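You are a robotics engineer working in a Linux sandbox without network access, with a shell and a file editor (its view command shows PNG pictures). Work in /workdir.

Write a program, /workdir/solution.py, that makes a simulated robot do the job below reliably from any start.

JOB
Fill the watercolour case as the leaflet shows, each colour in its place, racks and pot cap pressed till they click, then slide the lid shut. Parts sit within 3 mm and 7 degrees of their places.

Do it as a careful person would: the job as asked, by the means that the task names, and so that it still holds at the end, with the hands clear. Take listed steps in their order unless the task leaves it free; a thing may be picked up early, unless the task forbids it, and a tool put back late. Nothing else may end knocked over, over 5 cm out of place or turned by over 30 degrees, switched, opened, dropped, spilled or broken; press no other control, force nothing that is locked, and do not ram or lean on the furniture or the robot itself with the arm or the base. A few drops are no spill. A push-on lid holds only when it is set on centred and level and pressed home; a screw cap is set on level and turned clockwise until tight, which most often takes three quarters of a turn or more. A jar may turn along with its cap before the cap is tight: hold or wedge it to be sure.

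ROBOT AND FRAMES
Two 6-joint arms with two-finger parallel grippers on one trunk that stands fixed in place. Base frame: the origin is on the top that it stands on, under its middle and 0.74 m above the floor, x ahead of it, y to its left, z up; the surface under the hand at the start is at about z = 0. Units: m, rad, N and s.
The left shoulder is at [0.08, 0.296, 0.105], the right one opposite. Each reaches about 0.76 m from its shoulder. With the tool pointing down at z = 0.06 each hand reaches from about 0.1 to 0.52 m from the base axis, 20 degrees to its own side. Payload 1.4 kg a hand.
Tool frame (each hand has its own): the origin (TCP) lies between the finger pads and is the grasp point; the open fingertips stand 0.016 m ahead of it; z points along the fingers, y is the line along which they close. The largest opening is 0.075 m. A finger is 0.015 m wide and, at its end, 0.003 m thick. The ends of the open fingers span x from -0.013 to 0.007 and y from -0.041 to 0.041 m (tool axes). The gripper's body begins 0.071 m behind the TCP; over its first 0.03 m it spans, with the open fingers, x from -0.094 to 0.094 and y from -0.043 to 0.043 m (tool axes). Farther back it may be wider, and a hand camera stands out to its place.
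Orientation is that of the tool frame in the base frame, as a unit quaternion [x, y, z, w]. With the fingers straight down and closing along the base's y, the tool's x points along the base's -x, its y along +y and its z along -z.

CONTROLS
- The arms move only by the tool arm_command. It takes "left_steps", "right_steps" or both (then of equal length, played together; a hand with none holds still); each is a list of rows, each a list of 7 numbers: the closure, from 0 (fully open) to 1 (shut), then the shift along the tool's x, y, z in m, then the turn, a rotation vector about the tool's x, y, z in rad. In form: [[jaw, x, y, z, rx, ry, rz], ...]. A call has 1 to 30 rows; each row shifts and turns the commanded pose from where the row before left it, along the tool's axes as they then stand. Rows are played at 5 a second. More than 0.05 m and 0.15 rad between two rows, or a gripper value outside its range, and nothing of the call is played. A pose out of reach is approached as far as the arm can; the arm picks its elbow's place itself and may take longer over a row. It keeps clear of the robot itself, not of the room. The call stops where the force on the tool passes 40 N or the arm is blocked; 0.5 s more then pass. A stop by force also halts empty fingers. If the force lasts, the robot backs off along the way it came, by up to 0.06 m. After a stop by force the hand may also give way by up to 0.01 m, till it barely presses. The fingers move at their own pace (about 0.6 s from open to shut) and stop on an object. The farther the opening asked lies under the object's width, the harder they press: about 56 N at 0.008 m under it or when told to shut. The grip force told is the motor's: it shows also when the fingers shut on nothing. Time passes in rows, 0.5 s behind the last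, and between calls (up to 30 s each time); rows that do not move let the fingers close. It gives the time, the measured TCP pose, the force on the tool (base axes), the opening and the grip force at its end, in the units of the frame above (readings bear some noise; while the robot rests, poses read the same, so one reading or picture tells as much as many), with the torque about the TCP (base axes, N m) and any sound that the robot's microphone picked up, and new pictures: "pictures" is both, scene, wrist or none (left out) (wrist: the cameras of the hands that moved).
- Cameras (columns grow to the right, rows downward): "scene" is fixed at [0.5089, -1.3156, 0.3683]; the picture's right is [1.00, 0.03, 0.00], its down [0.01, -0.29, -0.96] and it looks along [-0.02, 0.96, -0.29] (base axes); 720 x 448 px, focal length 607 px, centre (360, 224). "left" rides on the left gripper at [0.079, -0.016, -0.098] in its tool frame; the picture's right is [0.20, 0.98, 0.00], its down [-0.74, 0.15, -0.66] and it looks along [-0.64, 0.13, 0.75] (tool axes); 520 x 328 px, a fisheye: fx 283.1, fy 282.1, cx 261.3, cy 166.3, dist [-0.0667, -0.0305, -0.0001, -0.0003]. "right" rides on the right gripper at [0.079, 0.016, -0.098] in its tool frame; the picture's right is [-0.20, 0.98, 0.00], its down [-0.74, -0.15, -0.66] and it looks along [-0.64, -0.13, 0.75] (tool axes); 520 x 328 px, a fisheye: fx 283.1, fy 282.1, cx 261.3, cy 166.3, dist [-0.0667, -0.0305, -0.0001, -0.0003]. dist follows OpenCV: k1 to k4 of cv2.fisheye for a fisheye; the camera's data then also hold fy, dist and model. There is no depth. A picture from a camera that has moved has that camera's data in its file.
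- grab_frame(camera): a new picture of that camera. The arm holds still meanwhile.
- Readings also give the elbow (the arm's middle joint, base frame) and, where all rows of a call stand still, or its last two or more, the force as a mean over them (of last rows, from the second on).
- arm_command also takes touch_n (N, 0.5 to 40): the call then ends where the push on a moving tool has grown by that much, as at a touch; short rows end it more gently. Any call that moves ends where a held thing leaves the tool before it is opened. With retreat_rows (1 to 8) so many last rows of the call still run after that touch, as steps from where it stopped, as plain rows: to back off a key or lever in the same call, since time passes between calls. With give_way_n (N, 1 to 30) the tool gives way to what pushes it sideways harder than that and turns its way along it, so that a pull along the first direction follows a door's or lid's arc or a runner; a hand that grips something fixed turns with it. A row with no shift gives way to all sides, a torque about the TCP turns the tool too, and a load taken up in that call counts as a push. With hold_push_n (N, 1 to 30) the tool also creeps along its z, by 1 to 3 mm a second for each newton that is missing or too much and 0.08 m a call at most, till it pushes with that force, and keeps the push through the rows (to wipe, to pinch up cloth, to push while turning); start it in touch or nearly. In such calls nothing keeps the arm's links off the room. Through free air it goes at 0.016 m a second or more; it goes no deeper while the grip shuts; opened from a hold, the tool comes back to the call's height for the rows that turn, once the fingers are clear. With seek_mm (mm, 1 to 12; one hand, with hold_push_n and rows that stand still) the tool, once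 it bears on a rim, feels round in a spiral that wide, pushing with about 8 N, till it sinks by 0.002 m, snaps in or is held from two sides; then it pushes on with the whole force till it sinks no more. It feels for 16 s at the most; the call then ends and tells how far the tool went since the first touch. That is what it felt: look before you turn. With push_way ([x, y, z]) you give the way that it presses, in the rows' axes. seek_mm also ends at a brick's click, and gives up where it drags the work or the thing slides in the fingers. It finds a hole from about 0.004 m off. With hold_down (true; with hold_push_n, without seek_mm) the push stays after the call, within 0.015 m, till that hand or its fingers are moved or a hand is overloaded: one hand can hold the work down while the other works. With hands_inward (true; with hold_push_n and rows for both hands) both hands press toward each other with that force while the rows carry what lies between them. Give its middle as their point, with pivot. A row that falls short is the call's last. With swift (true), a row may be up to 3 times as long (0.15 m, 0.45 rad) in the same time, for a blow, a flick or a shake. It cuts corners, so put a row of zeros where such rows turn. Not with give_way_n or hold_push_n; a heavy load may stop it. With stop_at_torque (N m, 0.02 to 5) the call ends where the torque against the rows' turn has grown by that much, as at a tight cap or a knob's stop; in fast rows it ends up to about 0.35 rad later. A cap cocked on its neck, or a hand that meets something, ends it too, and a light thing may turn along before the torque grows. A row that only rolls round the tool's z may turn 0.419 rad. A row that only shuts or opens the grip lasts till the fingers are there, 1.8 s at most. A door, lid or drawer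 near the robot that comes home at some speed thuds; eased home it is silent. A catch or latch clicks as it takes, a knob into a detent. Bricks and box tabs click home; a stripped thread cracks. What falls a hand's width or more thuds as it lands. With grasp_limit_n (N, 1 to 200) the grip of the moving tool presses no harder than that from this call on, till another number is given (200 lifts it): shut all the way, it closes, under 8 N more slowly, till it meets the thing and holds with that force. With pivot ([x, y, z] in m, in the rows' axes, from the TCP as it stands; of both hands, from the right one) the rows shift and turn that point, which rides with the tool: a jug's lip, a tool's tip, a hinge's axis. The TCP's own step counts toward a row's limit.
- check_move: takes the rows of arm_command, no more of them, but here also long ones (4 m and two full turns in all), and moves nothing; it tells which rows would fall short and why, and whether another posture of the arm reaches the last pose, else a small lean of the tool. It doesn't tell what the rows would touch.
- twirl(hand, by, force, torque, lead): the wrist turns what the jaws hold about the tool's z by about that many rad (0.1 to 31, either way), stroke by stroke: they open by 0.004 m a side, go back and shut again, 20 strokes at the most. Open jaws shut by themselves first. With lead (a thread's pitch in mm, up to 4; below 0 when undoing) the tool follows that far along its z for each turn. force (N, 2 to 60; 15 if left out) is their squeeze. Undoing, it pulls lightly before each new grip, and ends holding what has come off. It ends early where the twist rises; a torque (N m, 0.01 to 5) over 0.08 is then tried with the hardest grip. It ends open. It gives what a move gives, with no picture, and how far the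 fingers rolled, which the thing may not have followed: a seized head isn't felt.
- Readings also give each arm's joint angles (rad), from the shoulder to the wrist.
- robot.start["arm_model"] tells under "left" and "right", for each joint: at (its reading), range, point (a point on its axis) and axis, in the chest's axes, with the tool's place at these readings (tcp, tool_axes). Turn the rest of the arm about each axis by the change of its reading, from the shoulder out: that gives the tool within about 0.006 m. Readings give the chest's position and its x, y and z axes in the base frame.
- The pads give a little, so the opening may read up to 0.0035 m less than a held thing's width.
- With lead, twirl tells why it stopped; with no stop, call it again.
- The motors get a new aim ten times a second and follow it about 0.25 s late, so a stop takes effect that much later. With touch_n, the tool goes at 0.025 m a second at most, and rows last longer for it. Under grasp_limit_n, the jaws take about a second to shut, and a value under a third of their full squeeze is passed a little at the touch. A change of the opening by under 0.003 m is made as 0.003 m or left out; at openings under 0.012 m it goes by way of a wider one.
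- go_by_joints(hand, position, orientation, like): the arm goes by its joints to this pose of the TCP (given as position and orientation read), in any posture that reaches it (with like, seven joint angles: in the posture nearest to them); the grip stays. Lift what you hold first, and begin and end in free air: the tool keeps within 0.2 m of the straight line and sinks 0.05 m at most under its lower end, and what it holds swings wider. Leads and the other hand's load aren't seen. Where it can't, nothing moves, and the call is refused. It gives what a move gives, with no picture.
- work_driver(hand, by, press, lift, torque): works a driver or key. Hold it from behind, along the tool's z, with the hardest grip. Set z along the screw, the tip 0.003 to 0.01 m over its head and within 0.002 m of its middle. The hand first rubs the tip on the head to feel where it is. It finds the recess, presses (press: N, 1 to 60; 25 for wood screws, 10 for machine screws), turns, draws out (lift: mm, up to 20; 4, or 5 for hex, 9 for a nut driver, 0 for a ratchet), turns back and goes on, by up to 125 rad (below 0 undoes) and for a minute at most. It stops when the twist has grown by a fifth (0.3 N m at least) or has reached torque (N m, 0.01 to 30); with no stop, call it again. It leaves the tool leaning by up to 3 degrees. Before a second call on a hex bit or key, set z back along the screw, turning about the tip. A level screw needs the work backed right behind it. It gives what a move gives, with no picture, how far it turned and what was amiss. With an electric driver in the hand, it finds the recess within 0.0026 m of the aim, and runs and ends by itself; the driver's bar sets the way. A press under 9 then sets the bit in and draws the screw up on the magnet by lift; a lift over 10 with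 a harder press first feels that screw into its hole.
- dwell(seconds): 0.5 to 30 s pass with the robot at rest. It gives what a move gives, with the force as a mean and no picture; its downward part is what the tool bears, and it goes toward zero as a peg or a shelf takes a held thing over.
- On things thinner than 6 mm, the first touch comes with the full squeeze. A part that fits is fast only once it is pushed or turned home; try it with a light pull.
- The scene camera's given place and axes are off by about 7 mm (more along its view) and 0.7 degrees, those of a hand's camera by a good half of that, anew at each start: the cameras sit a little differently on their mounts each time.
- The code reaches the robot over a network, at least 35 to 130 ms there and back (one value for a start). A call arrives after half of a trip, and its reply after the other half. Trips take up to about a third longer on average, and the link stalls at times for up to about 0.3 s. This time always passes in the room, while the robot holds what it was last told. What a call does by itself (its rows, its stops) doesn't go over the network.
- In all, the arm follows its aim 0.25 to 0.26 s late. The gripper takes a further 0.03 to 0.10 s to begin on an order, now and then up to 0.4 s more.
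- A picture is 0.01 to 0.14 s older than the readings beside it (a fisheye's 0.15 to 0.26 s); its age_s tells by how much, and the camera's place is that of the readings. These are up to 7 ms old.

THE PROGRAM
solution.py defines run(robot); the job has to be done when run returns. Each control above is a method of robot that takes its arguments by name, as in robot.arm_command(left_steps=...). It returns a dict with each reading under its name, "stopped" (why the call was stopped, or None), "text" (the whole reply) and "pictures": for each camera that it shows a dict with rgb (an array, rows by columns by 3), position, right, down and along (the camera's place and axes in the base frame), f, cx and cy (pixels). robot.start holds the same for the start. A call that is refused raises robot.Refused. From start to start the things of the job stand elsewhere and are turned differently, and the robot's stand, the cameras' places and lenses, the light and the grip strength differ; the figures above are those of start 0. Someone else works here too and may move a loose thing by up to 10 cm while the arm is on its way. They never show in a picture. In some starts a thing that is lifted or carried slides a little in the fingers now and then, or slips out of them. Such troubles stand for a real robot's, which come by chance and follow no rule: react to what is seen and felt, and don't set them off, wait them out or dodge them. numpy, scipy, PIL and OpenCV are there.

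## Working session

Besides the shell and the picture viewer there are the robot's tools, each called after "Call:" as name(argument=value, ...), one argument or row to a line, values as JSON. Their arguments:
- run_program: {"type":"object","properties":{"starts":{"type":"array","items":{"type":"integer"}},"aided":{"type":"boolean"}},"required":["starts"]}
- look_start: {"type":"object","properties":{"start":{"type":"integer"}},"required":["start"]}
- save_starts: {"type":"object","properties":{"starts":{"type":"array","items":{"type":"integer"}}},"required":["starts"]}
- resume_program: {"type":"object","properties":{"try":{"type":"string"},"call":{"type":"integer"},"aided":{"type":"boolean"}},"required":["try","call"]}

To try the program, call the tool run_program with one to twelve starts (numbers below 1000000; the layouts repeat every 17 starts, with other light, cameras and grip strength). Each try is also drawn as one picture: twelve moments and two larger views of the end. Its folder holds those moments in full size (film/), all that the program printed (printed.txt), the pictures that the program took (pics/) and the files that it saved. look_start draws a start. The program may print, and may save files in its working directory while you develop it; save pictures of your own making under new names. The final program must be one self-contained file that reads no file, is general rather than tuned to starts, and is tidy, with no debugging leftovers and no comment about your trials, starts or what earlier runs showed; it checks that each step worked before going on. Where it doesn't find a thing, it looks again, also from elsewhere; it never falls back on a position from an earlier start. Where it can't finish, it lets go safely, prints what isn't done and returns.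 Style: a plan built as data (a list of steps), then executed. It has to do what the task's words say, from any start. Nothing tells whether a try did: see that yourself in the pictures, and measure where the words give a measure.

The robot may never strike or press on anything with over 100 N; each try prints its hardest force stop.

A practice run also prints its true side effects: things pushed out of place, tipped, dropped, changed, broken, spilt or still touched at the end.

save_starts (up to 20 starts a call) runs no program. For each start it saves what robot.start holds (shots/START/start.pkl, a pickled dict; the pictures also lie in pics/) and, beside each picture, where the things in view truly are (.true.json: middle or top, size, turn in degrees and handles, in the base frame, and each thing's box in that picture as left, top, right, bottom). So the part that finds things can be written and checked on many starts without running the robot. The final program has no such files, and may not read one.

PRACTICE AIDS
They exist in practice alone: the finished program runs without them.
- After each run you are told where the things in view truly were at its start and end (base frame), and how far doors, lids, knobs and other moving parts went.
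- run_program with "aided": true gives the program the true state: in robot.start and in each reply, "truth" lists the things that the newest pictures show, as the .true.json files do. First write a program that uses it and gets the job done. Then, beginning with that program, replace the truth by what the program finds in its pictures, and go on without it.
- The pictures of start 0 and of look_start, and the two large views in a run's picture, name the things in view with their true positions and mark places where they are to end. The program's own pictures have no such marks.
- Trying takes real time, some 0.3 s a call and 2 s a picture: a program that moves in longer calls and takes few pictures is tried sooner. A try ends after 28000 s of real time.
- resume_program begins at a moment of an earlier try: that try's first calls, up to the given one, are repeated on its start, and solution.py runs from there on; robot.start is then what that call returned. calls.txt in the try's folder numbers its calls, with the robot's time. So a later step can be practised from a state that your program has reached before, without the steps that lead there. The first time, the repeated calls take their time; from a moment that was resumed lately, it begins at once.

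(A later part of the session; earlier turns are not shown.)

View /workdir/pics/a.png

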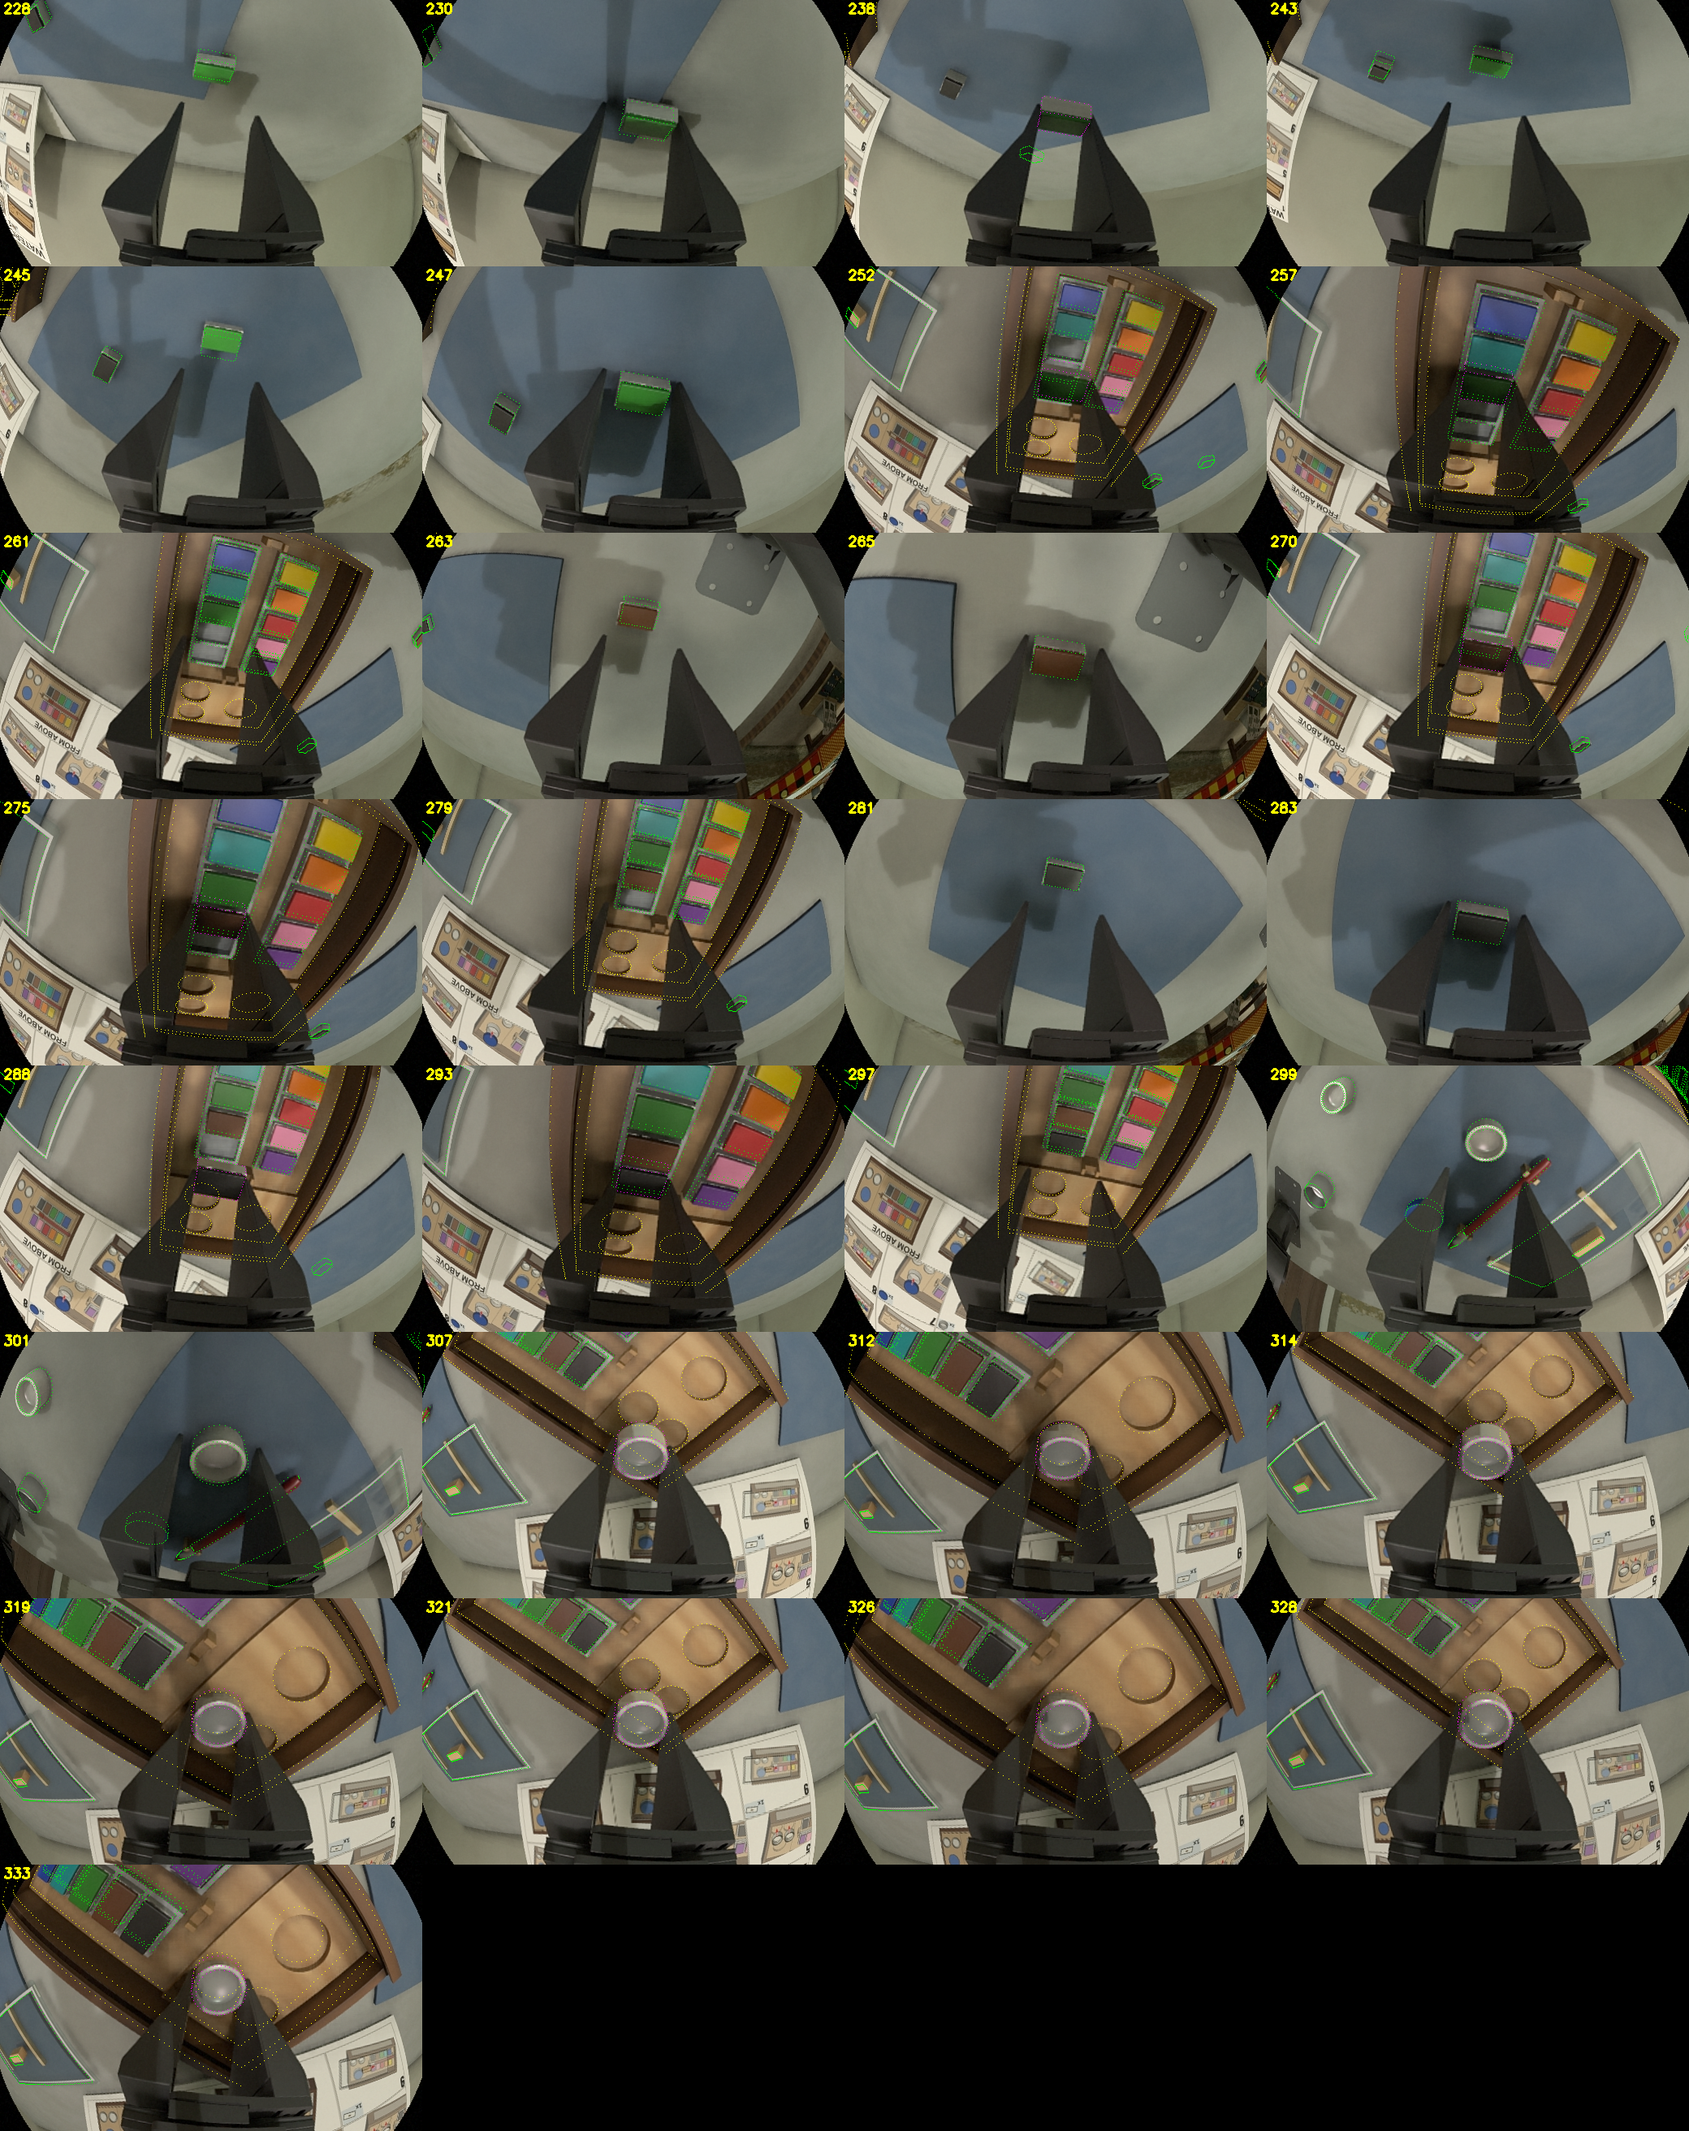

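```bash
cd /workdir && sed -n '/CHECKPOINT s12/,$p' runs/027_start9/notes.txt | cut -c1-220; cat > t38.py <<'E'
import pickle,sys,glob,numpy as np
from lib import *
np.set_printoptions(precision=1,suppress=True)
L=pickle.load(open(glob.glob('runs/%s*/log.pkl'%sys.argv[1])[0],'rb'))['log']
names=sys.argv[2].split(',')
lo=int(sys.argv[3]) if len(sys.argv)>3 else 0
hi=int(sys.argv[4]) if len(sys.argv)>4 else 99999
C=None
for c,n,k,r in L:
    T=r.get('truth')
    if not T: continue
    for t in T:
        if t['name']=='watercolour case': C=flat(*t['centre'][:2],t['yaw']*DEG); cs=t
    if C is None or c<lo or c>hi: continue
    out=[]
    for t in T:
        if any(x in t['name'] for x in names):
            out.append('%s %s y%.1f t%s'%(t['name'],apply(inv(C),np.array(t['centre']))/MM,wrap(t['yaw']-cs['yaw'],180),t['tilt']))
    print(c,'case',np.array(cs['centre'])/MM,cs['yaw'],cs['tilt'],'|',' | '.join(out))
E
python t38.py 027 well 299
```

```text
297 CHECKPOINT s12
297 == well left True
299 spot well None ['0.88'] [-1.1 0.5 0.7 | -0.5 -0.1 -0.4]
300 feel: seen 1.0 felt [4. 4.] [ 1.4 -2.7  9.7]
301 spot well None ['0.75'] [-1.4 0.2 -0.2 | -0.6 0.2 -0.6]
301 miss [-1.7 0.9 7.8 | -0.3 0.7 -0.7]
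302 miss [-1.1 1.5 2.9 | -0.1 0.5 0.0]
303 miss [-1.4 -1.4 0.7 | 0.0 0.1 -0.1]
304 gap 31.0 17.1 [-0.4 -1.7  2.3]
307 held score 0.82 n 50 [-0.9 0.1 0.2 | 0.1 -0.2 0.0]
307 case score 0.88 n 356 [0.4 -0.7 0.8 | -0.2 -0.1 -0.1]
307 ways 2 [9.3, 9.3, 12.5, 12.5, 12.5, 12.5, 12.2, 12.5, 6.7, 6.7, 1.8, 1.0, 0.9, -0.5, 4.0, 2.9]
312 held score 0.77 n 50 [-0.1 0.0 0.3 | 0.2 -0.2 0.0]
312 case score 0.90 n 325 [-1.6 0.7 0.3 | -0.1 0.1 0.1]
312 OFF [-0.1 -0.1 4.1 | -0.7 0.3 -0.1] [3.6 0.6 4.5]
314 held score 0.83 n 50 [-0.2 0.0 0.1 | 0.0 -0.2 0.0]
314 case score 0.88 n 362 [0.2 -0.0 1.2 | 0.0 0.1 0.1]
314 ways 4 [9.3, 9.3, 12.7, 12.7, 12.7, 12.7, 12.1, 12.7, 6.6, 6.6, 1.7, 0.9, 1.1, -0.5, 3.9, 2.9]
319 held score 0.83 n 47 [-0.7 -0.2 -0.8 | 0.3 -5.9 0.0]
319 case score 0.89 n 323 [0.1 -0.1 -0.7 | -0.1 0.0 -0.2]
319 OFF [0.1 1.6 2.5 | -5.7 -2.5 0.4] [-4.1  3.2  2.6]
321 held score 0.84 n 48 [-0.4 -0.1 -0.0 | 0.3 -1.1 0.0]
321 case score 0.88 n 360 [0.2 0.3 1.2 | -0.0 0.1 0.1]
321 ways 4 [4.2, 4.2, 9.3, 10.4, 10.7, 12.4, 7.6, 8.8, 2.1, 2.1, -2.2, -3.4, -2.9, -4.9, -1000.0, -1000.0]
326 held score 0.77 n 48 [-0.6 -0.1 -0.1 | 0.1 -3.1 0.0]
326 case score 0.83 n 347 [-1.0 -0.4 6.1 | 4.1 3.0 -0.1]
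326 OFF [0.1 1.3 2.0 | -9.2 -1.1 0.5] [-5.2  3.1  2.8]
328 held score 0.81 n 46 [-0.1 0.0 -0.3 | 0.1 -1.2 0.0]
328 case score 0.87 n 392 [0.9 -0.8 -0.0 | -0.1 0.4 -0.4]
328 ways 4 [-1000.0, -1000.0, 5.1, 6.3, 6.7, 8.5, 3.7, 5.1, -1.2, -1.2, -5.9, -5.9, -1000.0, -1000.0, -1000.0, -1000.0]
333 held score 0.81 n 45 [-0.8 -0.1 -0.1 | -0.2 -3.4 -0.1]
333 case score 0.34 n 377 [6.3 6.0 1.1 | 5.4 2.9 0.4]
299 case [352. 247.  26.] 31.0 0 | mixing well [-217.9 -172.4   15. ] y47.0 t0 | mixing well [-354.9 -134.4    9. ] y-60.0 t0
300 case [352. 247.  26.] 31.0 0 | mixing well [-217.9 -172.4   15. ] y47.0 t0 | mixing well [-354.9 -134.4    9. ] y-60.0 t0
301 case [352. 247.  26.] 31.0 0 | mixing well [-217.9 -172.4   15. ] y47.0 t0 | mixing well [-354.9 -134.4    9. ] y-60.0 t0
302 case [352. 247.  26.] 31.0 0 | mixing well [-217.9 -172.4   15. ] y47.0 t0 | mixing well [-354.9 -134.4    9. ] y-60.0 t0
303 case [352. 247.  26.] 31.0 0 | mixing well [-217.9 -172.4   15. ] y47.0 t0 | mixing well [-354.9 -134.4    9. ] y-60.0 t0
304 case [352. 247.  26.] 31.0 0 | mixing well [-220.1 -172.2   14. ] y46.0 t0 | mixing well [-354.9 -134.4    9. ] y-60.0 t0
305 case [352. 247.  26.] 31.0 0 | mixing well [-220.3 -174.4   68. ] y46.0 t0 | mixing well [-354.9 -134.4    9. ] y-60.0 t0
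306 case [352. 247.  26.] 31.0 0 | mixing well [ 65.  -29.7  75. ] y81.0 t1 | mixing well [-354.9 -134.4    9. ] y-60.0 t0
307 case [352. 247.  26.] 31.0 0 | mixing well [ 64.5 -30.6  75. ] y81.0 t1 | mixing well [-354.9 -134.4    9. ] y-60.0 t0
308 case [352. 247.  26.] 31.0 0 | mixing well [ 61.2 -32.1  35. ] y81.0 t12 | mixing well [-354.9 -134.4    9. ] y-60.0 t0
309 case [352. 247.  26.] 31.0 0 | mixing well [ 62.1 -32.6  26. ] y81.0 t12 | mixing well [-354.9 -134.4    9. ] y-60.0 t0
310 case [352. 247.  26.] 31.0 0 | mixing well [ 62.6 -31.8  25. ] y81.0 t14 | mixing well [-354.9 -134.4    9. ] y-60.0 t0
311 case [352. 247.  26.] 31.0 0 | mixing well [ 63.1 -30.9  28. ] y81.0 t1 | mixing well [-354.9 -134.4    9. ] y-60.0 t0
312 case [352. 247.  26.] 31.0 0 | mixing well [ 63.1 -30.9  28. ] y81.0 t1 | mixing well [-354.9 -134.4    9. ] y-60.0 t0
313 case [352. 247.  26.] 31.0 0 | mixing well [ 62.1 -32.6  80. ] y81.0 t1 | mixing well [-354.9 -134.4    9. ] y-60.0 t0
314 case [352. 247.  26.] 31.0 0 | mixing well [ 62.1 -32.6  80. ] y81.0 t1 | mixing well [-354.9 -134.4    9. ] y-60.0 t0
315 case [352. 247.  26.] 31.0 0 | mixing well [ 61.2 -32.1  35. ] y80.0 t11 | mixing well [-354.9 -134.4    9. ] y-60.0 t0
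316 case [352. 247.  26.] 31.0 0 | mixing well [ 62.1 -32.6  26. ] y80.0 t12 | mixing well [-354.9 -134.4    9. ] y-60.0 t0
317 case [352. 247.  26.] 31.0 0 | mixing well [ 63.3 -28.7  24. ] y80.0 t13 | mixing well [-354.9 -134.4    9. ] y-60.0 t0
318 case [352. 247.  26.] 31.0 0 | mixing well [ 63.3 -28.7  26. ] y77.0 t8 | mixing well [-354.9 -134.4    9. ] y-60.0 t0
319 case [352. 247.  26.] 31.0 0 | mixing well [ 63.3 -28.7  26. ] y77.0 t8 | mixing well [-354.9 -134.4    9. ] y-60.0 t0
320 case [352. 247.  26.] 31.0 0 | mixing well [ 63.1 -30.9  77. ] y77.0 t8 | mixing well [-354.9 -134.4    9. ] y-60.0 t0
321 case [352. 247.  26.] 31.0 0 | mixing well [ 63.1 -30.9  78. ] y77.0 t8 | mixing well [-354.9 -134.4    9. ] y-60.0 t0
322 case [352. 247.  26.] 31.0 0 | mixing well [ 61.2 -32.1  36. ] y77.0 t13 | mixing well [-354.9 -134.4    9. ] y-60.0 t0
323 case [352. 247.  26.] 31.0 0 | mixing well [ 62.1 -32.6  26. ] y77.0 t13 | mixing well [-354.9 -134.4    9. ] y-60.0 t0
324 case [352. 247.  26.] 31.0 0 | mixing well [ 63.3 -28.7  24. ] y77.0 t13 | mixing well [-354.9 -134.4    9. ] y-60.0 t0
325 case [353. 244.  32.] 31.0 5 | mixing well [ 63.8 -27.8  29. ] y76.0 t6 | mixing well [-354.2 -131.3    9. ] y-60.0 t0
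326 case [353. 244.  32.] 31.0 5 | mixing well [ 63.8 -27.8  29. ] y76.0 t6 | mixing well [-354.2 -131.3    9. ] y-60.0 t0
327 case [353. 246.  26.] 30.0 0 | mixing well [ 65.7 -32.2  83. ] y76.0 t8 | mixing well [-352.9 -139.2    9. ] y-59.0 t0
328 case [353. 246.  26.] 30.0 0 | mixing well [ 65.7 -32.2  83. ] y76.0 t8 | mixing well [-352.9 -139.2    9. ] y-59.0 t0
329 case [353. 246.  26.] 30.0 0 | mixing well [ 62.1 -32.4  33. ] y75.0 t14 | mixing well [-352.9 -139.2    9. ] y-59.0 t0
330 case [353. 246.  26.] 30.0 0 | mixing well [ 63.  -32.9  28. ] y75.0 t14 | mixing well [-352.9 -139.2    9. ] y-59.0 t0
331 case [353. 246.  26.] 30.0 0 | mixing well [ 64.6 -28.1  24. ] y75.0 t14 | mixing well [-352.9 -139.2    9. ] y-59.0 t0
332 case [356. 242.  36.] 30.0 8 | mixing well [ 63.4 -26.2  31. ] y75.0 t7 | mixing well [-353.5 -134.2    9. ] y-59.0 t0
333 case [356. 242.  36.] 30.0 8 | mixing well [ 63.4 -26.2  31. ] y75.0 t7 | mixing well [-353.5 -134.2    9. ] y-59.0 t0
```

```bash
cd /workdir && cat src/b_vision.py
```

```text
# ---------------------------------------------------------------- pictures

class View:
    """A picture, its lens, the camera's pose T and the pixels that show nothing of use."""

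    def __init__(self, picture):
        self.rgb = np.asarray(picture["rgb"])
        self.focal = np.array([picture["f"], picture.get("fy", picture["f"])])
        self.centre = np.array([picture["cx"], picture["cy"]])
        self.dist = picture.get("dist")
        axes = np.array([picture["right"], picture["down"], picture["along"]]).T
        self.T = pose(picture["position"], Rotation.from_matrix(axes).as_matrix())
        rows, columns = np.indices(self.rgb.shape[:2])
        self.off_lens = np.zeros(self.rgb.shape[:2], bool)
        if self.dist is not None:
            self.off_lens = np.hypot(columns - self.centre[0], rows - self.centre[1]) > 0.88 * self.focal[0]
        self.blocked = self.off_lens.copy()
        self.gain = np.ones(3, np.float32)
        self._tone = None

    @property
    def eye(self):
        return self.T[:3, 3]

    @property
    def tone(self):
        """The white-balanced picture on a square-root scale, on which grain is about even."""
        if self._tone is None:
            smooth = cv2.GaussianBlur(self.rgb.astype(np.float32), (0, 0), 0.6)
            self._tone = np.sqrt(smooth * self.gain + 4)
        return self._tone

    def balance(self, gain):
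        self.gain, self._tone = np.float32(gain), None

    def project(self, points):
        local = (points - self.T[:3, 3]) @ self.T[:3, :3]
        if self.dist is None:
            return local[..., :2] / np.maximum(local[..., 2:], 1e-3) * self.focal + self.centre
        radius = np.hypot(local[..., 0], local[..., 1]) + 1e-12
        angle = np.arctan2(radius, local[..., 2])
        bent = np.minimum(angle, 1.2) ** 2
        bent = angle * np.polyval([*self.dist[::-1], 1], bent)
        return local[..., :2] * (bent / radius)[..., None] * self.focal + self.centre

    def sees(self, pixels, blocked=None):
        blocked = self.blocked if blocked is None else blocked
        u, v = np.round(pixels[..., 0]).astype(int), np.round(pixels[..., 1]).astype(int)
        height, width = blocked.shape
        inside = (u > 1) & (u < width - 2) & (v > 1) & (v < height - 2)
        return inside & ~blocked[np.clip(v, 0, height - 1), np.clip(u, 0, width - 1)]

    def cover(self, hulls, margin=2):
        """The pixels covered by convex bodies, each given by its corners."""
        mask = np.zeros(self.blocked.shape, np.uint8)
        for corners in hulls:
            points = (corners[:, None] + np.linspace(0, 1, 5)[:, None, None, None]
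                      * (corners[None] - corners[:, None])).reshape(-1, 3)
            points = points[unit(points - self.eye) @ self.T[:3, 2] > 0.2]
            if len(points) > 2:
                cv2.fillConvexPoly(mask, cv2.convexHull(np.int32(self.project(points) + 0.5)), 1)
        return cv2.dilate(mask, np.ones((2 * margin + 1,) * 2, np.uint8)) > 0

    def without(self, hulls):
        """The same view with these convex bodies in the way."""
        view = copy(self)
        view._tone, view.blocked = self.tone, self.blocked | self.cover(hulls, 1)
        return view

    def cover_balls(self, balls):
        mask = np.zeros(self.blocked.shape, np.uint8)
        rays = balls[:, :3] - self.eye
        for ball, ray, pixel in zip(balls, rays, self.project(balls[:, :3])):
            if unit(ray) @ self.T[:3, 2] > 0.3:
                radius = int(1.25 * self.focal[0] * ball[3] / norm(ray)) + 3
                cv2.circle(mask, (int(pixel[0]), int(pixel[1])), radius, 1, -1)
        return mask > 0


def sample(image, pixels, how=cv2.INTER_LINEAR):
    grid = np.float32(pixels if pixels.ndim == 3 else pixels[None])
    values = cv2.remap(image, grid[..., 0], grid[..., 1], how, borderMode=cv2.BORDER_REPLICATE)
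    return values if pixels.ndim == 3 else values[0]


def warmth(tone):
    """Log of red over blue: above zero on wood, below it on the boards."""
    return 2 * np.log(tone[..., 0] / tone[..., 2])


def likeness(tone, colour):
    """From 0 to 1, how much pixels look like a colour, lit or in shadow."""
    ratio = 2 * np.log(tone / colour)
    light = ratio.mean(-1, keepdims=True)
    spread = 0.12 + 0.35 * np.std(2 * np.log(colour))
    return np.exp(-((ratio - light) ** 2).mean(-1) / (2 * spread ** 2) - light[..., 0] ** 2 / (2 * 0.55 ** 2))


# ---------------------------------------------------------------- wire models
# A wire is an array of rows (point, tangent, look). Seen from outside, the face that an edge
# bounds lies to the left of its tangent, and the look tells how that face shows against the rest.

ANY, BRIGHT, DARK, LINE, PAINTED, WARM, COOL = range(7)


def edge(a, b, look=ANY, step=4.0):
    """Samples along a straight edge given in mm."""
    a, b = np.array(a, float), np.array(b, float)
    count = max(2, int(round(norm(b - a) / step)))
    along = (np.arange(count)[:, None] + 0.5) / count
    return np.c_[MM * (a + along * (b - a)), np.tile(unit(b - a), (count, 1)), np.full(count, look)]


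def loop(corners, look, step=4.0):
    return np.vstack([edge(a, b, look, step) for a, b in zip(corners, np.roll(corners, -1, 0))])


def rectangle(half_x, half_y, z, x=0.0, y=0.0):
    return np.array([[x + i * half_x, y + j * half_y, z] for i, j in ((1, -1), (1, 1), (-1, 1), (-1, -1))])


def ring(radius, z, look, x=0.0, y=0.0, count=32):
    c, s = np.cos(np.arange(count) * 2 * np.pi / count), np.sin(np.arange(count) * 2 * np.pi / count)
    return np.c_[MM * (x + radius * c), MM * (y + radius * s), np.full(count, MM * z), -s, c, 0 * c, np.full(count, look)]


def facing(wire, eye):
    """Which samples of a level, anticlockwise outline lie on sides that the eye sees."""
    return (np.cross(wire[:, 3:6], UP) * (eye - wire[:, :3])).sum(1) > 0


def silhouette(half_x, half_y, low, high, eye, look, step):
    """The level edges that outline an upright box: low on the near sides, high on the far ones."""
    wire = loop(rectangle(half_x, half_y, high), look, step)
    wire[facing(wire, eye), 2] = MM * low
    return wire


def behind(points, eye, boxes):
    """Which points are hidden from the eye by any of the boxes (low, high; mm)."""
    way = eye - points
    way[np.abs(way) < 1e-9] = 1e-9
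    hidden = np.zeros(len(points), bool)
    for low, high in boxes:
        a, b = (MM * (np.array(low) + 0.2) - points) / way, (MM * (np.array(high) - 0.2) - points) / way
        hidden |= np.minimum(np.maximum(a, b).min(1), 1) > np.maximum(np.minimum(a, b).max(1), 0)
    return hidden


def box_corners(low, high):
    return np.array([[x, y, z] for x in (low[0], high[0]) for y in (low[1], high[1]) for z in (low[2], high[2])])


# The case in mm: x runs to its open end, y to the row of warm colours.
CASE_LENGTH, CASE_WIDTH, CASE_HEIGHT = 128, 75, 51
INNER_LENGTH, INNER_WIDTH, SILL, FLOOR, DECK, DECK_EDGE = 120, 65, 41.6, 13, 18.4, 44
GROOVE = (42.7, 47.2)
POT_SEAT, WELL_SEATS = (83, 27.8), ((64, -30.1), (102, -30.1))
RACK_SEATS = ((-41.7, 26), (-41.7, -26))
CASE_WALLS = [((-CASE_LENGTH, INNER_WIDTH, 0), (CASE_LENGTH, CASE_WIDTH, CASE_HEIGHT)),
              ((-CASE_LENGTH, -CASE_WIDTH, 0), (CASE_LENGTH, -INNER_WIDTH, CASE_HEIGHT)),
              ((-CASE_LENGTH, -CASE_WIDTH, 0), (-INNER_LENGTH, CASE_WIDTH, CASE_HEIGHT)),
              ((INNER_LENGTH, -CASE_WIDTH, 0), (CASE_LENGTH, CASE_WIDTH, SILL)),
              ((-CASE_LENGTH, -CASE_WIDTH, 0), (CASE_LENGTH, CASE_WIDTH, FLOOR)),
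              ((DECK_EDGE, -CASE_WIDTH, 0), (CASE_LENGTH, CASE_WIDTH, DECK))]
BOARD_SIZE, BOARD_HEIGHT = (156.4, 132), 6
LEAFLET_WIDTH, LEAFLET_TOP = 211.5, (146, 266)


def case_outline(eye, up=UP):
    wire = silhouette(CASE_LENGTH, CASE_WIDTH, 0, CASE_HEIGHT, eye, WARM, 5)
    sill = (wire[:, 0] > MM * (CASE_LENGTH - 0.1)) & (np.abs(wire[:, 1]) < MM * INNER_WIDTH) & (wire[:, 2] > 0)
    wire[sill, 2] = MM * SILL
    return wire[~behind(wire[:, :3], eye, CASE_WALLS)]


def case_edges():
    a, b, top, x, y = CASE_LENGTH, CASE_WIDTH, CASE_HEIGHT, INNER_LENGTH, INNER_WIDTH
    lines = [((a, b, top), (-a, b, top)), ((-a, b, top), (-a, -b, top)), ((-a, -b, top), (a, -b, top)),
             ((a, -y, SILL), (a, y, SILL)), ((x, -y, SILL), (x, y, SILL))]
    floor = [((DECK_EDGE, y, FLOOR), (-x, y, FLOOR)), ((-x, y, FLOOR), (-x, -y, FLOOR)),
             ((-x, -y, FLOOR), (DECK_EDGE, -y, FLOOR)), ((DECK_EDGE, -y, DECK), (x, -y, DECK)),
             ((x, -y, DECK), (x, y, DECK)), ((x, y, DECK), (DECK_EDGE, y, DECK))]
    return np.vstack([edge(*line) for line in lines] + [edge(*line, BRIGHT) for line in floor]
                     + [loop(rectangle(a, b, 0), DARK, 6)])


CASE_EDGES = case_edges()
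CASE_MOUTH = loop(rectangle(INNER_LENGTH, INNER_WIDTH, CASE_HEIGHT)[::-1], ANY)
CASE_MOUTH = CASE_MOUTH[CASE_MOUTH[:, 0] < MM * (INNER_LENGTH - 0.1)]


def case_wire(eye, up=UP):
    seats = [ring(19.5, DECK, DARK, *POT_SEAT)] + [ring(16.5, DECK, DARK, *seat) for seat in WELL_SEATS]
    mouth = CASE_MOUTH.copy()
    inside = facing(mouth, eye)     # there the groove's lower edge shows better than the rim
    mouth[inside, 2], mouth[inside, 6] = MM * GROOVE[0], DARK
    wire = np.vstack([CASE_EDGES, mouth] + seats)
    return wire[~behind(wire[:, :3], eye, CASE_WALLS)]


def board_outline(eye, up=UP):
    return silhouette(*BOARD_SIZE, 0, BOARD_HEIGHT, eye, COOL, 6)


def board_wire(eye, up=UP):
    wire = silhouette(*BOARD_SIZE, 0, BOARD_HEIGHT, eye, DARK, 5)
    wire[wire[:, 2] > 0, 6] = ANY
    return wire


def leaflet_corners():
    (back, top), half = LEAFLET_TOP, LEAFLET_WIDTH
    return np.array([[0, half, 0], [0, -half, 0], [back, -half, top], [back, half, top]], float)


def leaflet_wire(eye, up=UP):
    return loop(leaflet_corners(), BRIGHT, 8)


PAN_BODY, PAINT = (10, 15, 10.5), (9.5, 14.5, 12.7)


def pan_wire(eye, up=UP):
    """The paint's outline and the edges of the white body, whichever way up the pan lies."""
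    wires = []
    if eye[2] > MM * PAINT[2] + 0.15 * norm(eye):
        wires.append(silhouette(*PAINT[:2], PAN_BODY[2], PAINT[2], eye, PAINTED, 2.2))
    half = np.array(PAN_BODY) / (1, 1, 2)
    middle = half * UP
    shown = {(axis, sign): sign * (eye[axis] / MM - middle[axis]) > half[axis] + 0.06 * norm(eye) / MM
             for axis in range(3) for sign in (1, -1)}
    for (axis, sign), visible in shown.items():
        if not visible or (axis, sign) == (2, 1):
            continue
        normal, u = sign * np.eye(3)[axis], np.eye(3)[(axis + 1) % 3]
        for out in (u, np.cross(normal, u), -u, -np.cross(normal, u)):
            other = (int(np.argmax(np.abs(out))), int(round(out.sum())))
            along, spot = np.cross(normal, out) * half, middle + (normal + out) * half
            if normal @ up > 0.7:
                wires.append(edge(spot - along, spot + along, BRIGHT, 2.2))
                if other == (2, 1) and not wires[0][0, 6] == PAINTED:
                    spot = (normal + UP) * PAINT
                    wires.append(edge(spot - 0.9 * along, spot + 0.9 * along, ANY, 2.2))
            elif not shown[other] and other != (2, 1):
                wires.append(edge(spot - along, spot + along, ANY, 3))
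    return np.vstack(wires)


RACK, CELL, CELL_PITCH, CELL_FLOOR = (61.5, 18.5, 10), (10.6, 15.6), 24, 2


def rack_top():
    cells = [loop(rectangle(*CELL, RACK[2], CELL_PITCH * i)[::-1], BRIGHT, 3.5) for i in range(-2, 3)]
    return np.vstack([loop(rectangle(*RACK), BRIGHT, 3)] + cells)


RACK_TOP = rack_top()


def rack_wire(eye, up=UP):
    return RACK_TOP


WELL, POT, CAP = (16.2, 17), (18.8, 24), (20.7, 10)
WELL_MOUTH = 13.6


def cylinder_wire(radius, height, eye, top, bottom=ANY):
    """The outline of a cylinder; top and bottom are the looks of its ends when they face the eye."""
    wires = []
    for z, look, sign in ((height, top, 1), (0, bottom, -1)):
        end = ring(radius, z, look, count=44) * (1, 1, 1, sign, sign, 1, 1)
        if sign * (eye[2] - MM * z) < 0.1 * norm(eye):
            end = ring(radius, z, ANY)
            end = end[facing(end, eye)]
        wires.append(end)
    if norm(eye[:2]) > 2.5 * MM * radius:
        for sign in (1, -1):
            angle = np.arctan2(eye[1], eye[0]) + sign * np.arccos(MM * radius / norm(eye[:2]))
            x, y = radius * np.cos(angle), radius * np.sin(angle)
            wires.append(edge((x, y, 0), (x, y, height), ANY, 3.5))
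    return np.vstack(wires)


def well_wire(eye, up=UP):
    mouth = ring(WELL_MOUTH, WELL[1], BRIGHT) * (1, 1, 1, -1, -1, -1, 1)
    return np.vstack([cylinder_wire(*WELL, eye, BRIGHT, BRIGHT)] + [mouth] * bool(eye[2] > 0.3 * norm(eye)))


def pot_wire(eye, up=UP):
    return cylinder_wire(*POT, eye, ANY)


def cap_wire(eye, up=UP):
    return cylinder_wire(*CAP, eye, PAINTED, PAINTED)


BRUSH_RADIUS, BRUSH_BUTT, BRUSH_NECK, BRUSH_FERRULE, BRUSH_TIP = 4.5, -80, 41, 64.5, 80


def brush_wire(eye, up=UP):
    """The outline of the handle, ferrule and hair; the origin lies on the axis, x runs to the tip."""
    side = BRUSH_RADIUS * unit(np.cross(eye, (1, 0, 0)))
    top = BRUSH_RADIUS * unit(eye * (0, 1, 1))
    butt, neck, end, tip = np.outer([BRUSH_BUTT + BRUSH_RADIUS, BRUSH_NECK, BRUSH_FERRULE, BRUSH_TIP - 3], (1, 0, 0))
    away = BRUSH_RADIUS * unit(np.cross(eye - MM * butt, side))
    return np.vstack([edge(butt - side, neck - side, PAINTED), edge(neck + side, butt + side, PAINTED),
                      edge(neck + top - 0.5 * side, neck + top + 0.5 * side, PAINTED, 0.7),
                      edge(butt + away + 0.25 * side, butt + away - 0.25 * side, PAINTED, 0.6),
                      edge(neck - side, end - side), edge(end + side, neck + side),
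                      edge(end - side, tip - 0.4 * side, WARM, 1.5), edge(tip + 0.4 * side, end + side, WARM, 1.5)])


LID, LID_LINE, HANDLE = (123.5, 68.5, 4.4), (118.5, 61.6), (22, 7, 21)


def lid_wire(eye, up=UP):
    return np.vstack([loop(rectangle(*LID_LINE, LID[2]), LINE, 4), loop(rectangle(*HANDLE), ANY, 2)])


# A finger's outline in mm from its pad: down the outer front edge, over the tip, up the back of the pad.
FINGER_EDGES = np.array([[[7, 21.6, -45], [7, 7.45, -11.1]], [[7, 7.45, -11.1], [7, 2.8, 15]],
                         [[7, 2.5, 16], [7, 0, 16]], [[-13.7, 0, 5], [-39, 0, -33]]])


def finger_wire(gap, eye):
    wires, gap = [], gap if gap > 0.0005 else -0.002
    for sign in (1, -1):
        pad_shown = gap > 0.02 and sign * eye[1] < gap / 2 - 0.012
        for ends, step in zip(FINGER_EDGES[:3 + pad_shown], (2.1, 2.1, 0.5, 2.7)):
            wires.append(edge(*((ends + (0, gap / MM / 2, 0)) * (1, sign, 1))[::sign], DARK, step))
    return np.vstack(wires)


def finger_hulls(gap):
    tip = [[7, 0, 16], [7, 2.7, 16], [-6.5, 0, 16], [-6.5, 2.7, 16]]
    knee = [[7, 0, -11], [7, 7.5, -11], [-24.5, 0, -11], [-24.5, 7.5, -11]]
    root = [[7, 0, -70], [7, 25, -70], [7, 23.5, -49], [-61, 0, -65], [-61, 20, -65]]
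    hulls = [(np.array(piece) + (0, gap / MM / 2, 0)) * (1, sign, 1)
             for piece in (tip + knee, knee + root) for sign in (1, -1)]
    return [MM * hull for hull in hulls + [box_corners((-90, -62, -85), (7, 62, -61))]]


# ---------------------------------------------------------------- fitting a wire to a picture

@dataclass
class Fit:
    T: np.ndarray
    score: float        # share of the visible samples that lie on an edge
    count: int          # visible samples
    info: np.ndarray    # what the picture alone tells about a nudge of T


def edge_strength(view, pixels, normals, looks, reach, blocked, paint):
    """Edges of the right look across each sample: their offsets in pixels and strengths, 0 to 1."""
    coarse = max(1.0, reach / 8)
    steps = np.arange(-reach - 2.5 * coarse, reach + 2.6 * coarse, 0.5 * coarse)
    line = pixels[:, None] + steps[:, None] * normals[:, None]
    along = normals[:, None, ::-1] * (1.3, -1.3)
    profile = sum(sample(view.tone, line + k * along, cv2.INTER_CUBIC) for k in (-1, 0, 1)) / 3
    profile = np.maximum(profile, 1)
    change = profile[:, 5:-3] - profile[:, 3:-5]
    grey = profile.mean(2)
    inner, outer = profile[:, 8:], profile[:, :-8]
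    size, rise = norm(change) / np.sqrt(3), change.mean(2)
    strength, trust = size.copy(), np.ones_like(size)
    for look in np.unique(looks):
        rows = looks == look
        if look in (BRIGHT, DARK):
            strength[rows] = rise[rows] * (1 if look == BRIGHT else -1)
        elif look == LINE:
            ridge = grey[rows, 4:-4] - 0.5 * (grey[rows, 8:] + grey[rows, :-8])
            sides = grey[rows, 4:-4] - np.maximum(grey[rows, 8:], grey[rows, :-8])
            strength[rows], trust[rows] = ridge, ramp(sides / np.maximum(ridge, 0.01), -0.3, 0.3)
        elif look == PAINTED and paint is not None:
            like = likeness(inner[rows], paint)
            trust[rows] = like * ramp(like - likeness(outer[rows], paint), -0.2, 0.15)
        elif look in (WARM, COOL):
            mask = ramp((1 if look == WARM else -1) * warmth(profile[rows]), 0.1, 0.35)
            strength[rows] = 2 * (mask[:, 5:-3] - mask[:, 3:-5])
    free = view.sees(line, blocked)
    free = free[:, 2:-6] & free[:, 6:-2]
    before, here, after = strength[:, :-2], strength[:, 1:-1], strength[:, 2:]
    peak = (here > before) & (here >= after) & (here > 0.06) & free[:, 1:-1]
    offsets = steps[5:-5] + 0.25 * coarse * (before - after) / np.minimum(before - 2 * here + after, -1e-9)
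    here = np.maximum(here, 0)
    return np.where(peak, offsets, 0), peak * trust[:, 1:-1] * here ** 2 / (here ** 2 + 0.2 ** 2)


def fit(view, wire_of, T, spread, reaches=(8, 5, 3, 2), paint=None, blocked=None, hidden=None, start=None):
    """The pose near T at which a wire lies on the picture's edges.

    spread holds the doubt in T as six deviations or as a covariance, both for a nudge.
    """
    blocked = view.blocked if blocked is None else blocked
    prior = np.diag(1 / np.square(spread)) if np.ndim(spread) == 1 else np.linalg.inv(spread)
    now = T if start is None else start
    for reach in np.repeat(reaches, 2):
        wire = wire_of(apply(inv(now), view.eye), now[2, :3])
        points = apply(now, wire[:, :3])
        pixels = view.project(points)
        shown = view.sees(pixels, blocked)
        if hidden is not None:
            shown &= ~hidden(points, view.eye)
        if shown.sum() < 6:
            return Fit(now, 0.0, 0, np.zeros((6, 6)))
        wire, points, pixels = wire[shown], points[shown], pixels[shown]
        slopes = np.stack([view.project(points + 1e-5 * e) - pixels for e in np.eye(3)], 2) / 1e-5
        tangents = unit(np.einsum("nij,nj->ni", slopes, wire[:, 3:6] @ now[:3, :3].T))
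        normals = tangents[:, ::-1] * (1, -1)
        across = np.einsum("ni,nij->nj", normals, slopes)
        J = np.c_[across, np.cross(points - now[:3, 3], across)]
        offsets, strengths = edge_strength(view, pixels, normals, wire[:, 6], reach + 1, blocked, paint)
        step, rows, moved = np.zeros(6), np.arange(len(J)), between(T, now)
        for _ in range(5):
            misses = offsets - (J @ step)[:, None]
            weights = strengths * np.exp(-0.5 * (misses / (reach / 2.5)) ** 2)
            best = weights.argmax(1)
            weight = weights[rows, best] / (0.3 + 0.1 * reach) ** 2
            info = J.T @ (J * weight[:, None])
            step = np.linalg.solve(info + prior, J.T @ (weight * offsets[rows, best]) - prior @ moved)
        now = nudge(now, step)
    return Fit(now, float(weights[rows, best].mean()), len(J), info)
```

```bash
cd /workdir && sed -i 's/"well": across((0, 0, 8.5), (0, 0, 3), 32/"well": across((0, 0, 8.5), (0, 0, 5), 32/; s/"pot": across((0, 0, 12), (0, 0, 4), 38/"pot": across((0, 0, 12), (0, 0, 6), 38/' src/j_grasps.py && cat > x10.py <<'E'
RESUME = ('027', 's12')
def cupway(step, angle, tilt, stations):
    side = np.array([np.cos(angle), np.sin(angle), 0]); corner = step.kind.half * side
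    drop = np.cross(UP, side) * tilt * DEG
    return np.array([step.T @ pose(corner + MM * (a * side + z * UP)) @ rot(lean * drop) @ pose(-corner) for a, z, lean in stations])
def experiment(w):
    global QUIET
    QUIET = True
    room = w.room
    step = Step("well", WELL_KIND, (*WELL_SEATS[0], 18.4))
    part = min((p for p in room.parts if p.kind is WELL_KIND), key=lambda p: norm(p.middle - apply(room.case.T, step.T[:3, 3])))
    move = first_move(room, w.hands, part, room.case.T @ step.T, [])
    w.take(part, move); arm = move.arm
    equal = inv(room.case.T @ step.T) @ move.end
    view = w.go(arm, hover(move.end @ inv(arm.hold)))
    checkpoint(w, 'held')
    tr = lambda: truth('well', np.array(step.seat) + (0, 0, 8.5))
    for tilt, angle in [(6, 45), (6, 90), (6, 135), (6, 0), (4, 45), (4, 90), (8, 45), (8, 90), (8, 135), (6, 180)]:
        w.spot_held(arm, view); case = w.spot_case(view)
        dip = 16 * np.sin(tilt * DEG)
        way = case @ cupway(step, angle * DEG, tilt, ((-3.5, 22, 1), (-3.5, 4, 1), (-3.5, -dip - 2, 1), (2, -dip - 2, 1), (5, -dip - 3.5, 1), (4, -9, 1), (2, -9, 0.5))) @ equal @ inv(arm.hold)
        arm.glide(*way[:2], still=0)
        arm.glide(way[2], pace=0.006); out = [tr()]
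        arm.glide(*shift(z=between(way[2], arm.tool)[2] + 0.0003) @ way[3:5], pace=0.005); out.append(tr())
        arm.glide(way[5], pace=0.008); out.append(tr())
        arm.glide(way[6], pace=0.008, still=2); out.append(tr())
        view = room.look(arm); w.spot_held(arm, view)
        off = between(np.eye(4), inv(w.spot_case(view) @ step.T) @ view.tool @ arm.hold @ inv(equal))
        note("TRIAL", tilt, angle, *out, off)
        arm.glide(hover(move.end @ inv(arm.hold), 0.02), hover(move.end @ inv(arm.hold)), still=2)
        view = room.look(arm)
E
./build.sh dev.py x10.py
```

```text
(no output)
```

Call:
resume_program(
  try="027_start9",
  call=297,
  aided=true,
)

```text
start 9: the program ran to its end; ended at 684 s after 91 calls; force stops 0; side effects: paints well0 is still touched; picture: runs/028_start9/film.png
truly, at the start (base frame, m): watercolour case middle [0.352, 0.247, 0.026], turned 31.0 degrees; paint pan middle [0.197, 0.564, 0.012], turned -104.0 degrees; paint pan middle [0.349, 0.553, 0.013], turned 13.0 degrees; paint pan middle [0.203, 0.408, 0.013], turned 91.0 degrees; paint pan middle [0.376, 0.617, 0.013], turned -70.0 degrees; paint pan middle [0.272, 0.468, 0.013], turned -49.0 degrees; paint pan middle [0.508, 0.417, 0.013], turned -50.0 degrees; paint pan middle [0.204, 0.655, 0.013], turned -19.0 degrees; paint pan middle [0.453, 0.657, 0.013], turned -177.0 degrees; paint pan middle [0.132, 0.432, 0.007], turned -85.0 degrees; paint pan middle [0.407, 0.492, 0.013], turned -74.0 degrees; mixing well middle [0.254, -0.013, 0.015], turned 78.0 degrees; mixing well middle [0.117, -0.051, 0.009], turned 151.0 degrees; rinsing pot middle [0.131, -0.177, 0.012], turned 52.0 degrees; travel brush middle [0.307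, -0.071, 0.018], turned -90.0 degrees; sliding lid middle [0.433, -0.031, 0.025], turned 89.0 degrees
truly, at the end (base frame, m): watercolour case middle [0.352, 0.247, 0.026], turned 31.0 degrees; paint pan middle [0.261, 0.222, 0.021], turned -149.0 degrees; paint pan middle [0.282, 0.235, 0.021], turned 31.0 degrees; paint pan middle [0.303, 0.248, 0.021], turned 31.0 degrees; paint pan middle [0.323, 0.259, 0.021], turned -149.0 degrees; paint pan middle [0.344, 0.272, 0.021], turned -149.0 degrees; paint pan middle [0.289, 0.178, 0.021], turned -149.0 degrees; paint pan middle [0.309, 0.19, 0.021], turned 30.0 degrees; paint pan middle [0.33, 0.203, 0.021], turned -149.0 degrees; paint pan middle [0.35, 0.215, 0.021], turned -149.0 degrees; paint pan middle [0.371, 0.228, 0.021], turned -149.0 degrees; mixing well middle [0.426, 0.253, 0.086], turned 125.0 degrees; mixing well middle [0.117, -0.051, 0.009], turned 151.0 degrees; rinsing pot middle [0.131, -0.177, 0.012], turned 52.0 degrees; travel brush middle [0.307, -0.07, 0.018], turned -90.0 degrees; sliding lid middle [0.433, -0.031, 0.025], turned 89.0 degrees
```

```bash
cd /workdir && grep -E "TRIAL|gap|CHECK|>>" runs/028_start9/notes.txt | cut -c1-250
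```

```text
305 gap 31.0 17.5 [0.8 0.  2.5]
308 CHECKPOINT held
314 TRIAL 6 45 T(-4.7 -3.2 -0.9 y-83 t6) T(3.9 -2.5 1.1 y-84 t7) T(3.9 -2.5 1.1 y-84 t5) T(2.5 -2.9 0.1 y-85 t1) [3.2 -2.7 -0.1 | -2.3 0.4 0.1]
322 TRIAL 6 90 T(-1.1 -3.0 0.1 y-85 t5) T(-0.7 1.4 -2.9 y-85 t6) T(0.1 0.9 -4.9 y-85 t6) T(-0.9 -0.8 -5.9 y-85 t3) [0.1 -0.8 -5.8 | -3.1 -0.7 0.1]
330 TRIAL 6 135 T(0.8 -1.8 0.1 y-85 t5) T(-1.3 0.6 -2.9 y-85 t6) T(-1.3 0.6 -4.9 y-85 t7) T(-1.3 0.6 -5.9 y-85 t3) [0.3 -0.6 -6.0 | -2.6 -2.6 0.2]
338 TRIAL 6 0 T(-2.3 -1.2 2.1 y-85 t6) T(6.1 -2.7 1.1 y-85 t5) T(6.1 -2.7 1.1 y-85 t5) T(5.3 -2.2 0.1 y-85 t2) [6.1 -2.3 -0.5 | -1.4 0.3 -0.1]
346 TRIAL 4 45 T(-2.5 -3.4 2.1 y-86 t4) T(5.4 0.0 3.1 y-86 t4) T(5.4 0.0 0.1 y-85 t4) T(4.6 0.6 0.1 y-86 t1) [5.7 0.4 -0.3 | -1.1 0.2 -0.1]
354 TRIAL 4 90 T(-0.2 -3.6 3.1 y-86 t4) T(-1.3 0.6 -0.9 y-86 t4) T(-1.3 0.6 -0.9 y-86 t5) T(-0.4 0.0 -3.9 y-86 t2) [0.2 -0.2 -4.2 | -2.0 -0.0 -0.2]
362 TRIAL 8 45 T(-2.8 -2.0 1.1 y-86 t8) T(7.2 -1.0 2.1 y-86 t8) T(7.2 -1.0 1.1 y-86 t8) T(6.3 -0.5 0.1 y-86 t3) [7.1 -1.3 0.1 | -3.0 1.2 0.0]
370 TRIAL 8 90 T(-1.9 -2.5 1.1 y-86 t8) T(-0.7 1.4 -1.9 y-86 t8) T(0.1 0.9 -3.9 y-86 t9) T(-0.4 0.0 -4.9 y-86 t4) [0.7 -0.2 -5.4 | -4.3 -0.2 0.2]
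378 TRIAL 8 135 T(-1.4 -1.7 0.1 y-86 t8) T(-1.4 -1.7 0.1 y-87 t9) T(-1.4 -1.7 0.1 y-87 t9) T(0.8 -1.8 -0.9 y-86 t5) [2.2 -2.8 -1.3 | -3.8 -3.7 0.3]
386 TRIAL 6 180 T(-0.9 -0.8 1.1 y-86 t6) T(-1.8 -0.3 0.1 y-86 t7) T(-1.8 -0.3 0.1 y-86 t7) T(-1.8 -0.3 0.1 y-86 t3) [0.0 -0.5 -0.8 | 0.3 -3.7 -0.5]
```

```bash
cd /workdir && cat > x10.py <<'E'
RESUME = ('028', 'held')
def experiment(w):
    global QUIET
    QUIET = True
    room = w.room
    arm = w.busy; part = arm.held
    step = Step("well", WELL_KIND, (*WELL_SEATS[0], 18.4))
    tr = lambda: truth('well', np.array(step.seat) + (0, 0, 8.5))
    view = room.look(arm)
    for yaw, e, start in [(0, 0, 3), (0, 2, 3), (0, -2, 3), (20, 0, 2), (20, 1.5, 5), (-20, -1.5, 5), (-20, 0, 3), (0, 3, 4)]:
        w.spot_held(arm, view); case = w.spot_case(view)
        T = case @ step.T @ rot_z(yaw * DEG) @ DOWN
        if (T[:3, 0] @ arm.tool[:3, 0]) < 0: T = T @ rot_z(np.pi)
        T = pose(T[:3, 3] - T[:3, :3] @ arm.hold[:3, 3], T[:3, :3])
        along = T[:3, 1] * np.sign(T[:3, 1] @ case[:3, 1]); side = T[:3, 0]
        T0 = pose(MM * (e * side - start * along)) @ T
        arm.glide(hover(T0, 0.025), shift(z=0.008) @ T0, shift(z=-0.003) @ T0, pace=0.008, still=2); out = [tr()]
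        arm.push(0 * UP, still=1)
        arm.held = None
        arm.grip(0.040); out.append(tr())
        now = arm.tool
        goal = pose(along * ((T[:3, 3] - now[:3, 3]) @ along + 0.004 + 0.0045)) @ now
        arm.glide(goal, pace=0.005, still=2); out.append(tr())
        note("TRIAL", yaw, e, start, *out, between(goal, arm.tool))
        arm.glide(shift(z=-0.005) @ T, still=1)
        arm.grip(0, grasp_limit_n=20); arm.held = part
        arm.hold = inv(arm.tool) @ case @ step.T @ shift(z=-0.006)
        note('regrip', arm.gap, tr())
        arm.glide(shift(z=0.02) @ T, hover(T), still=2)
        view = room.look(arm)
E
./build.sh dev.py x10.py
```

```text
(no output)
```

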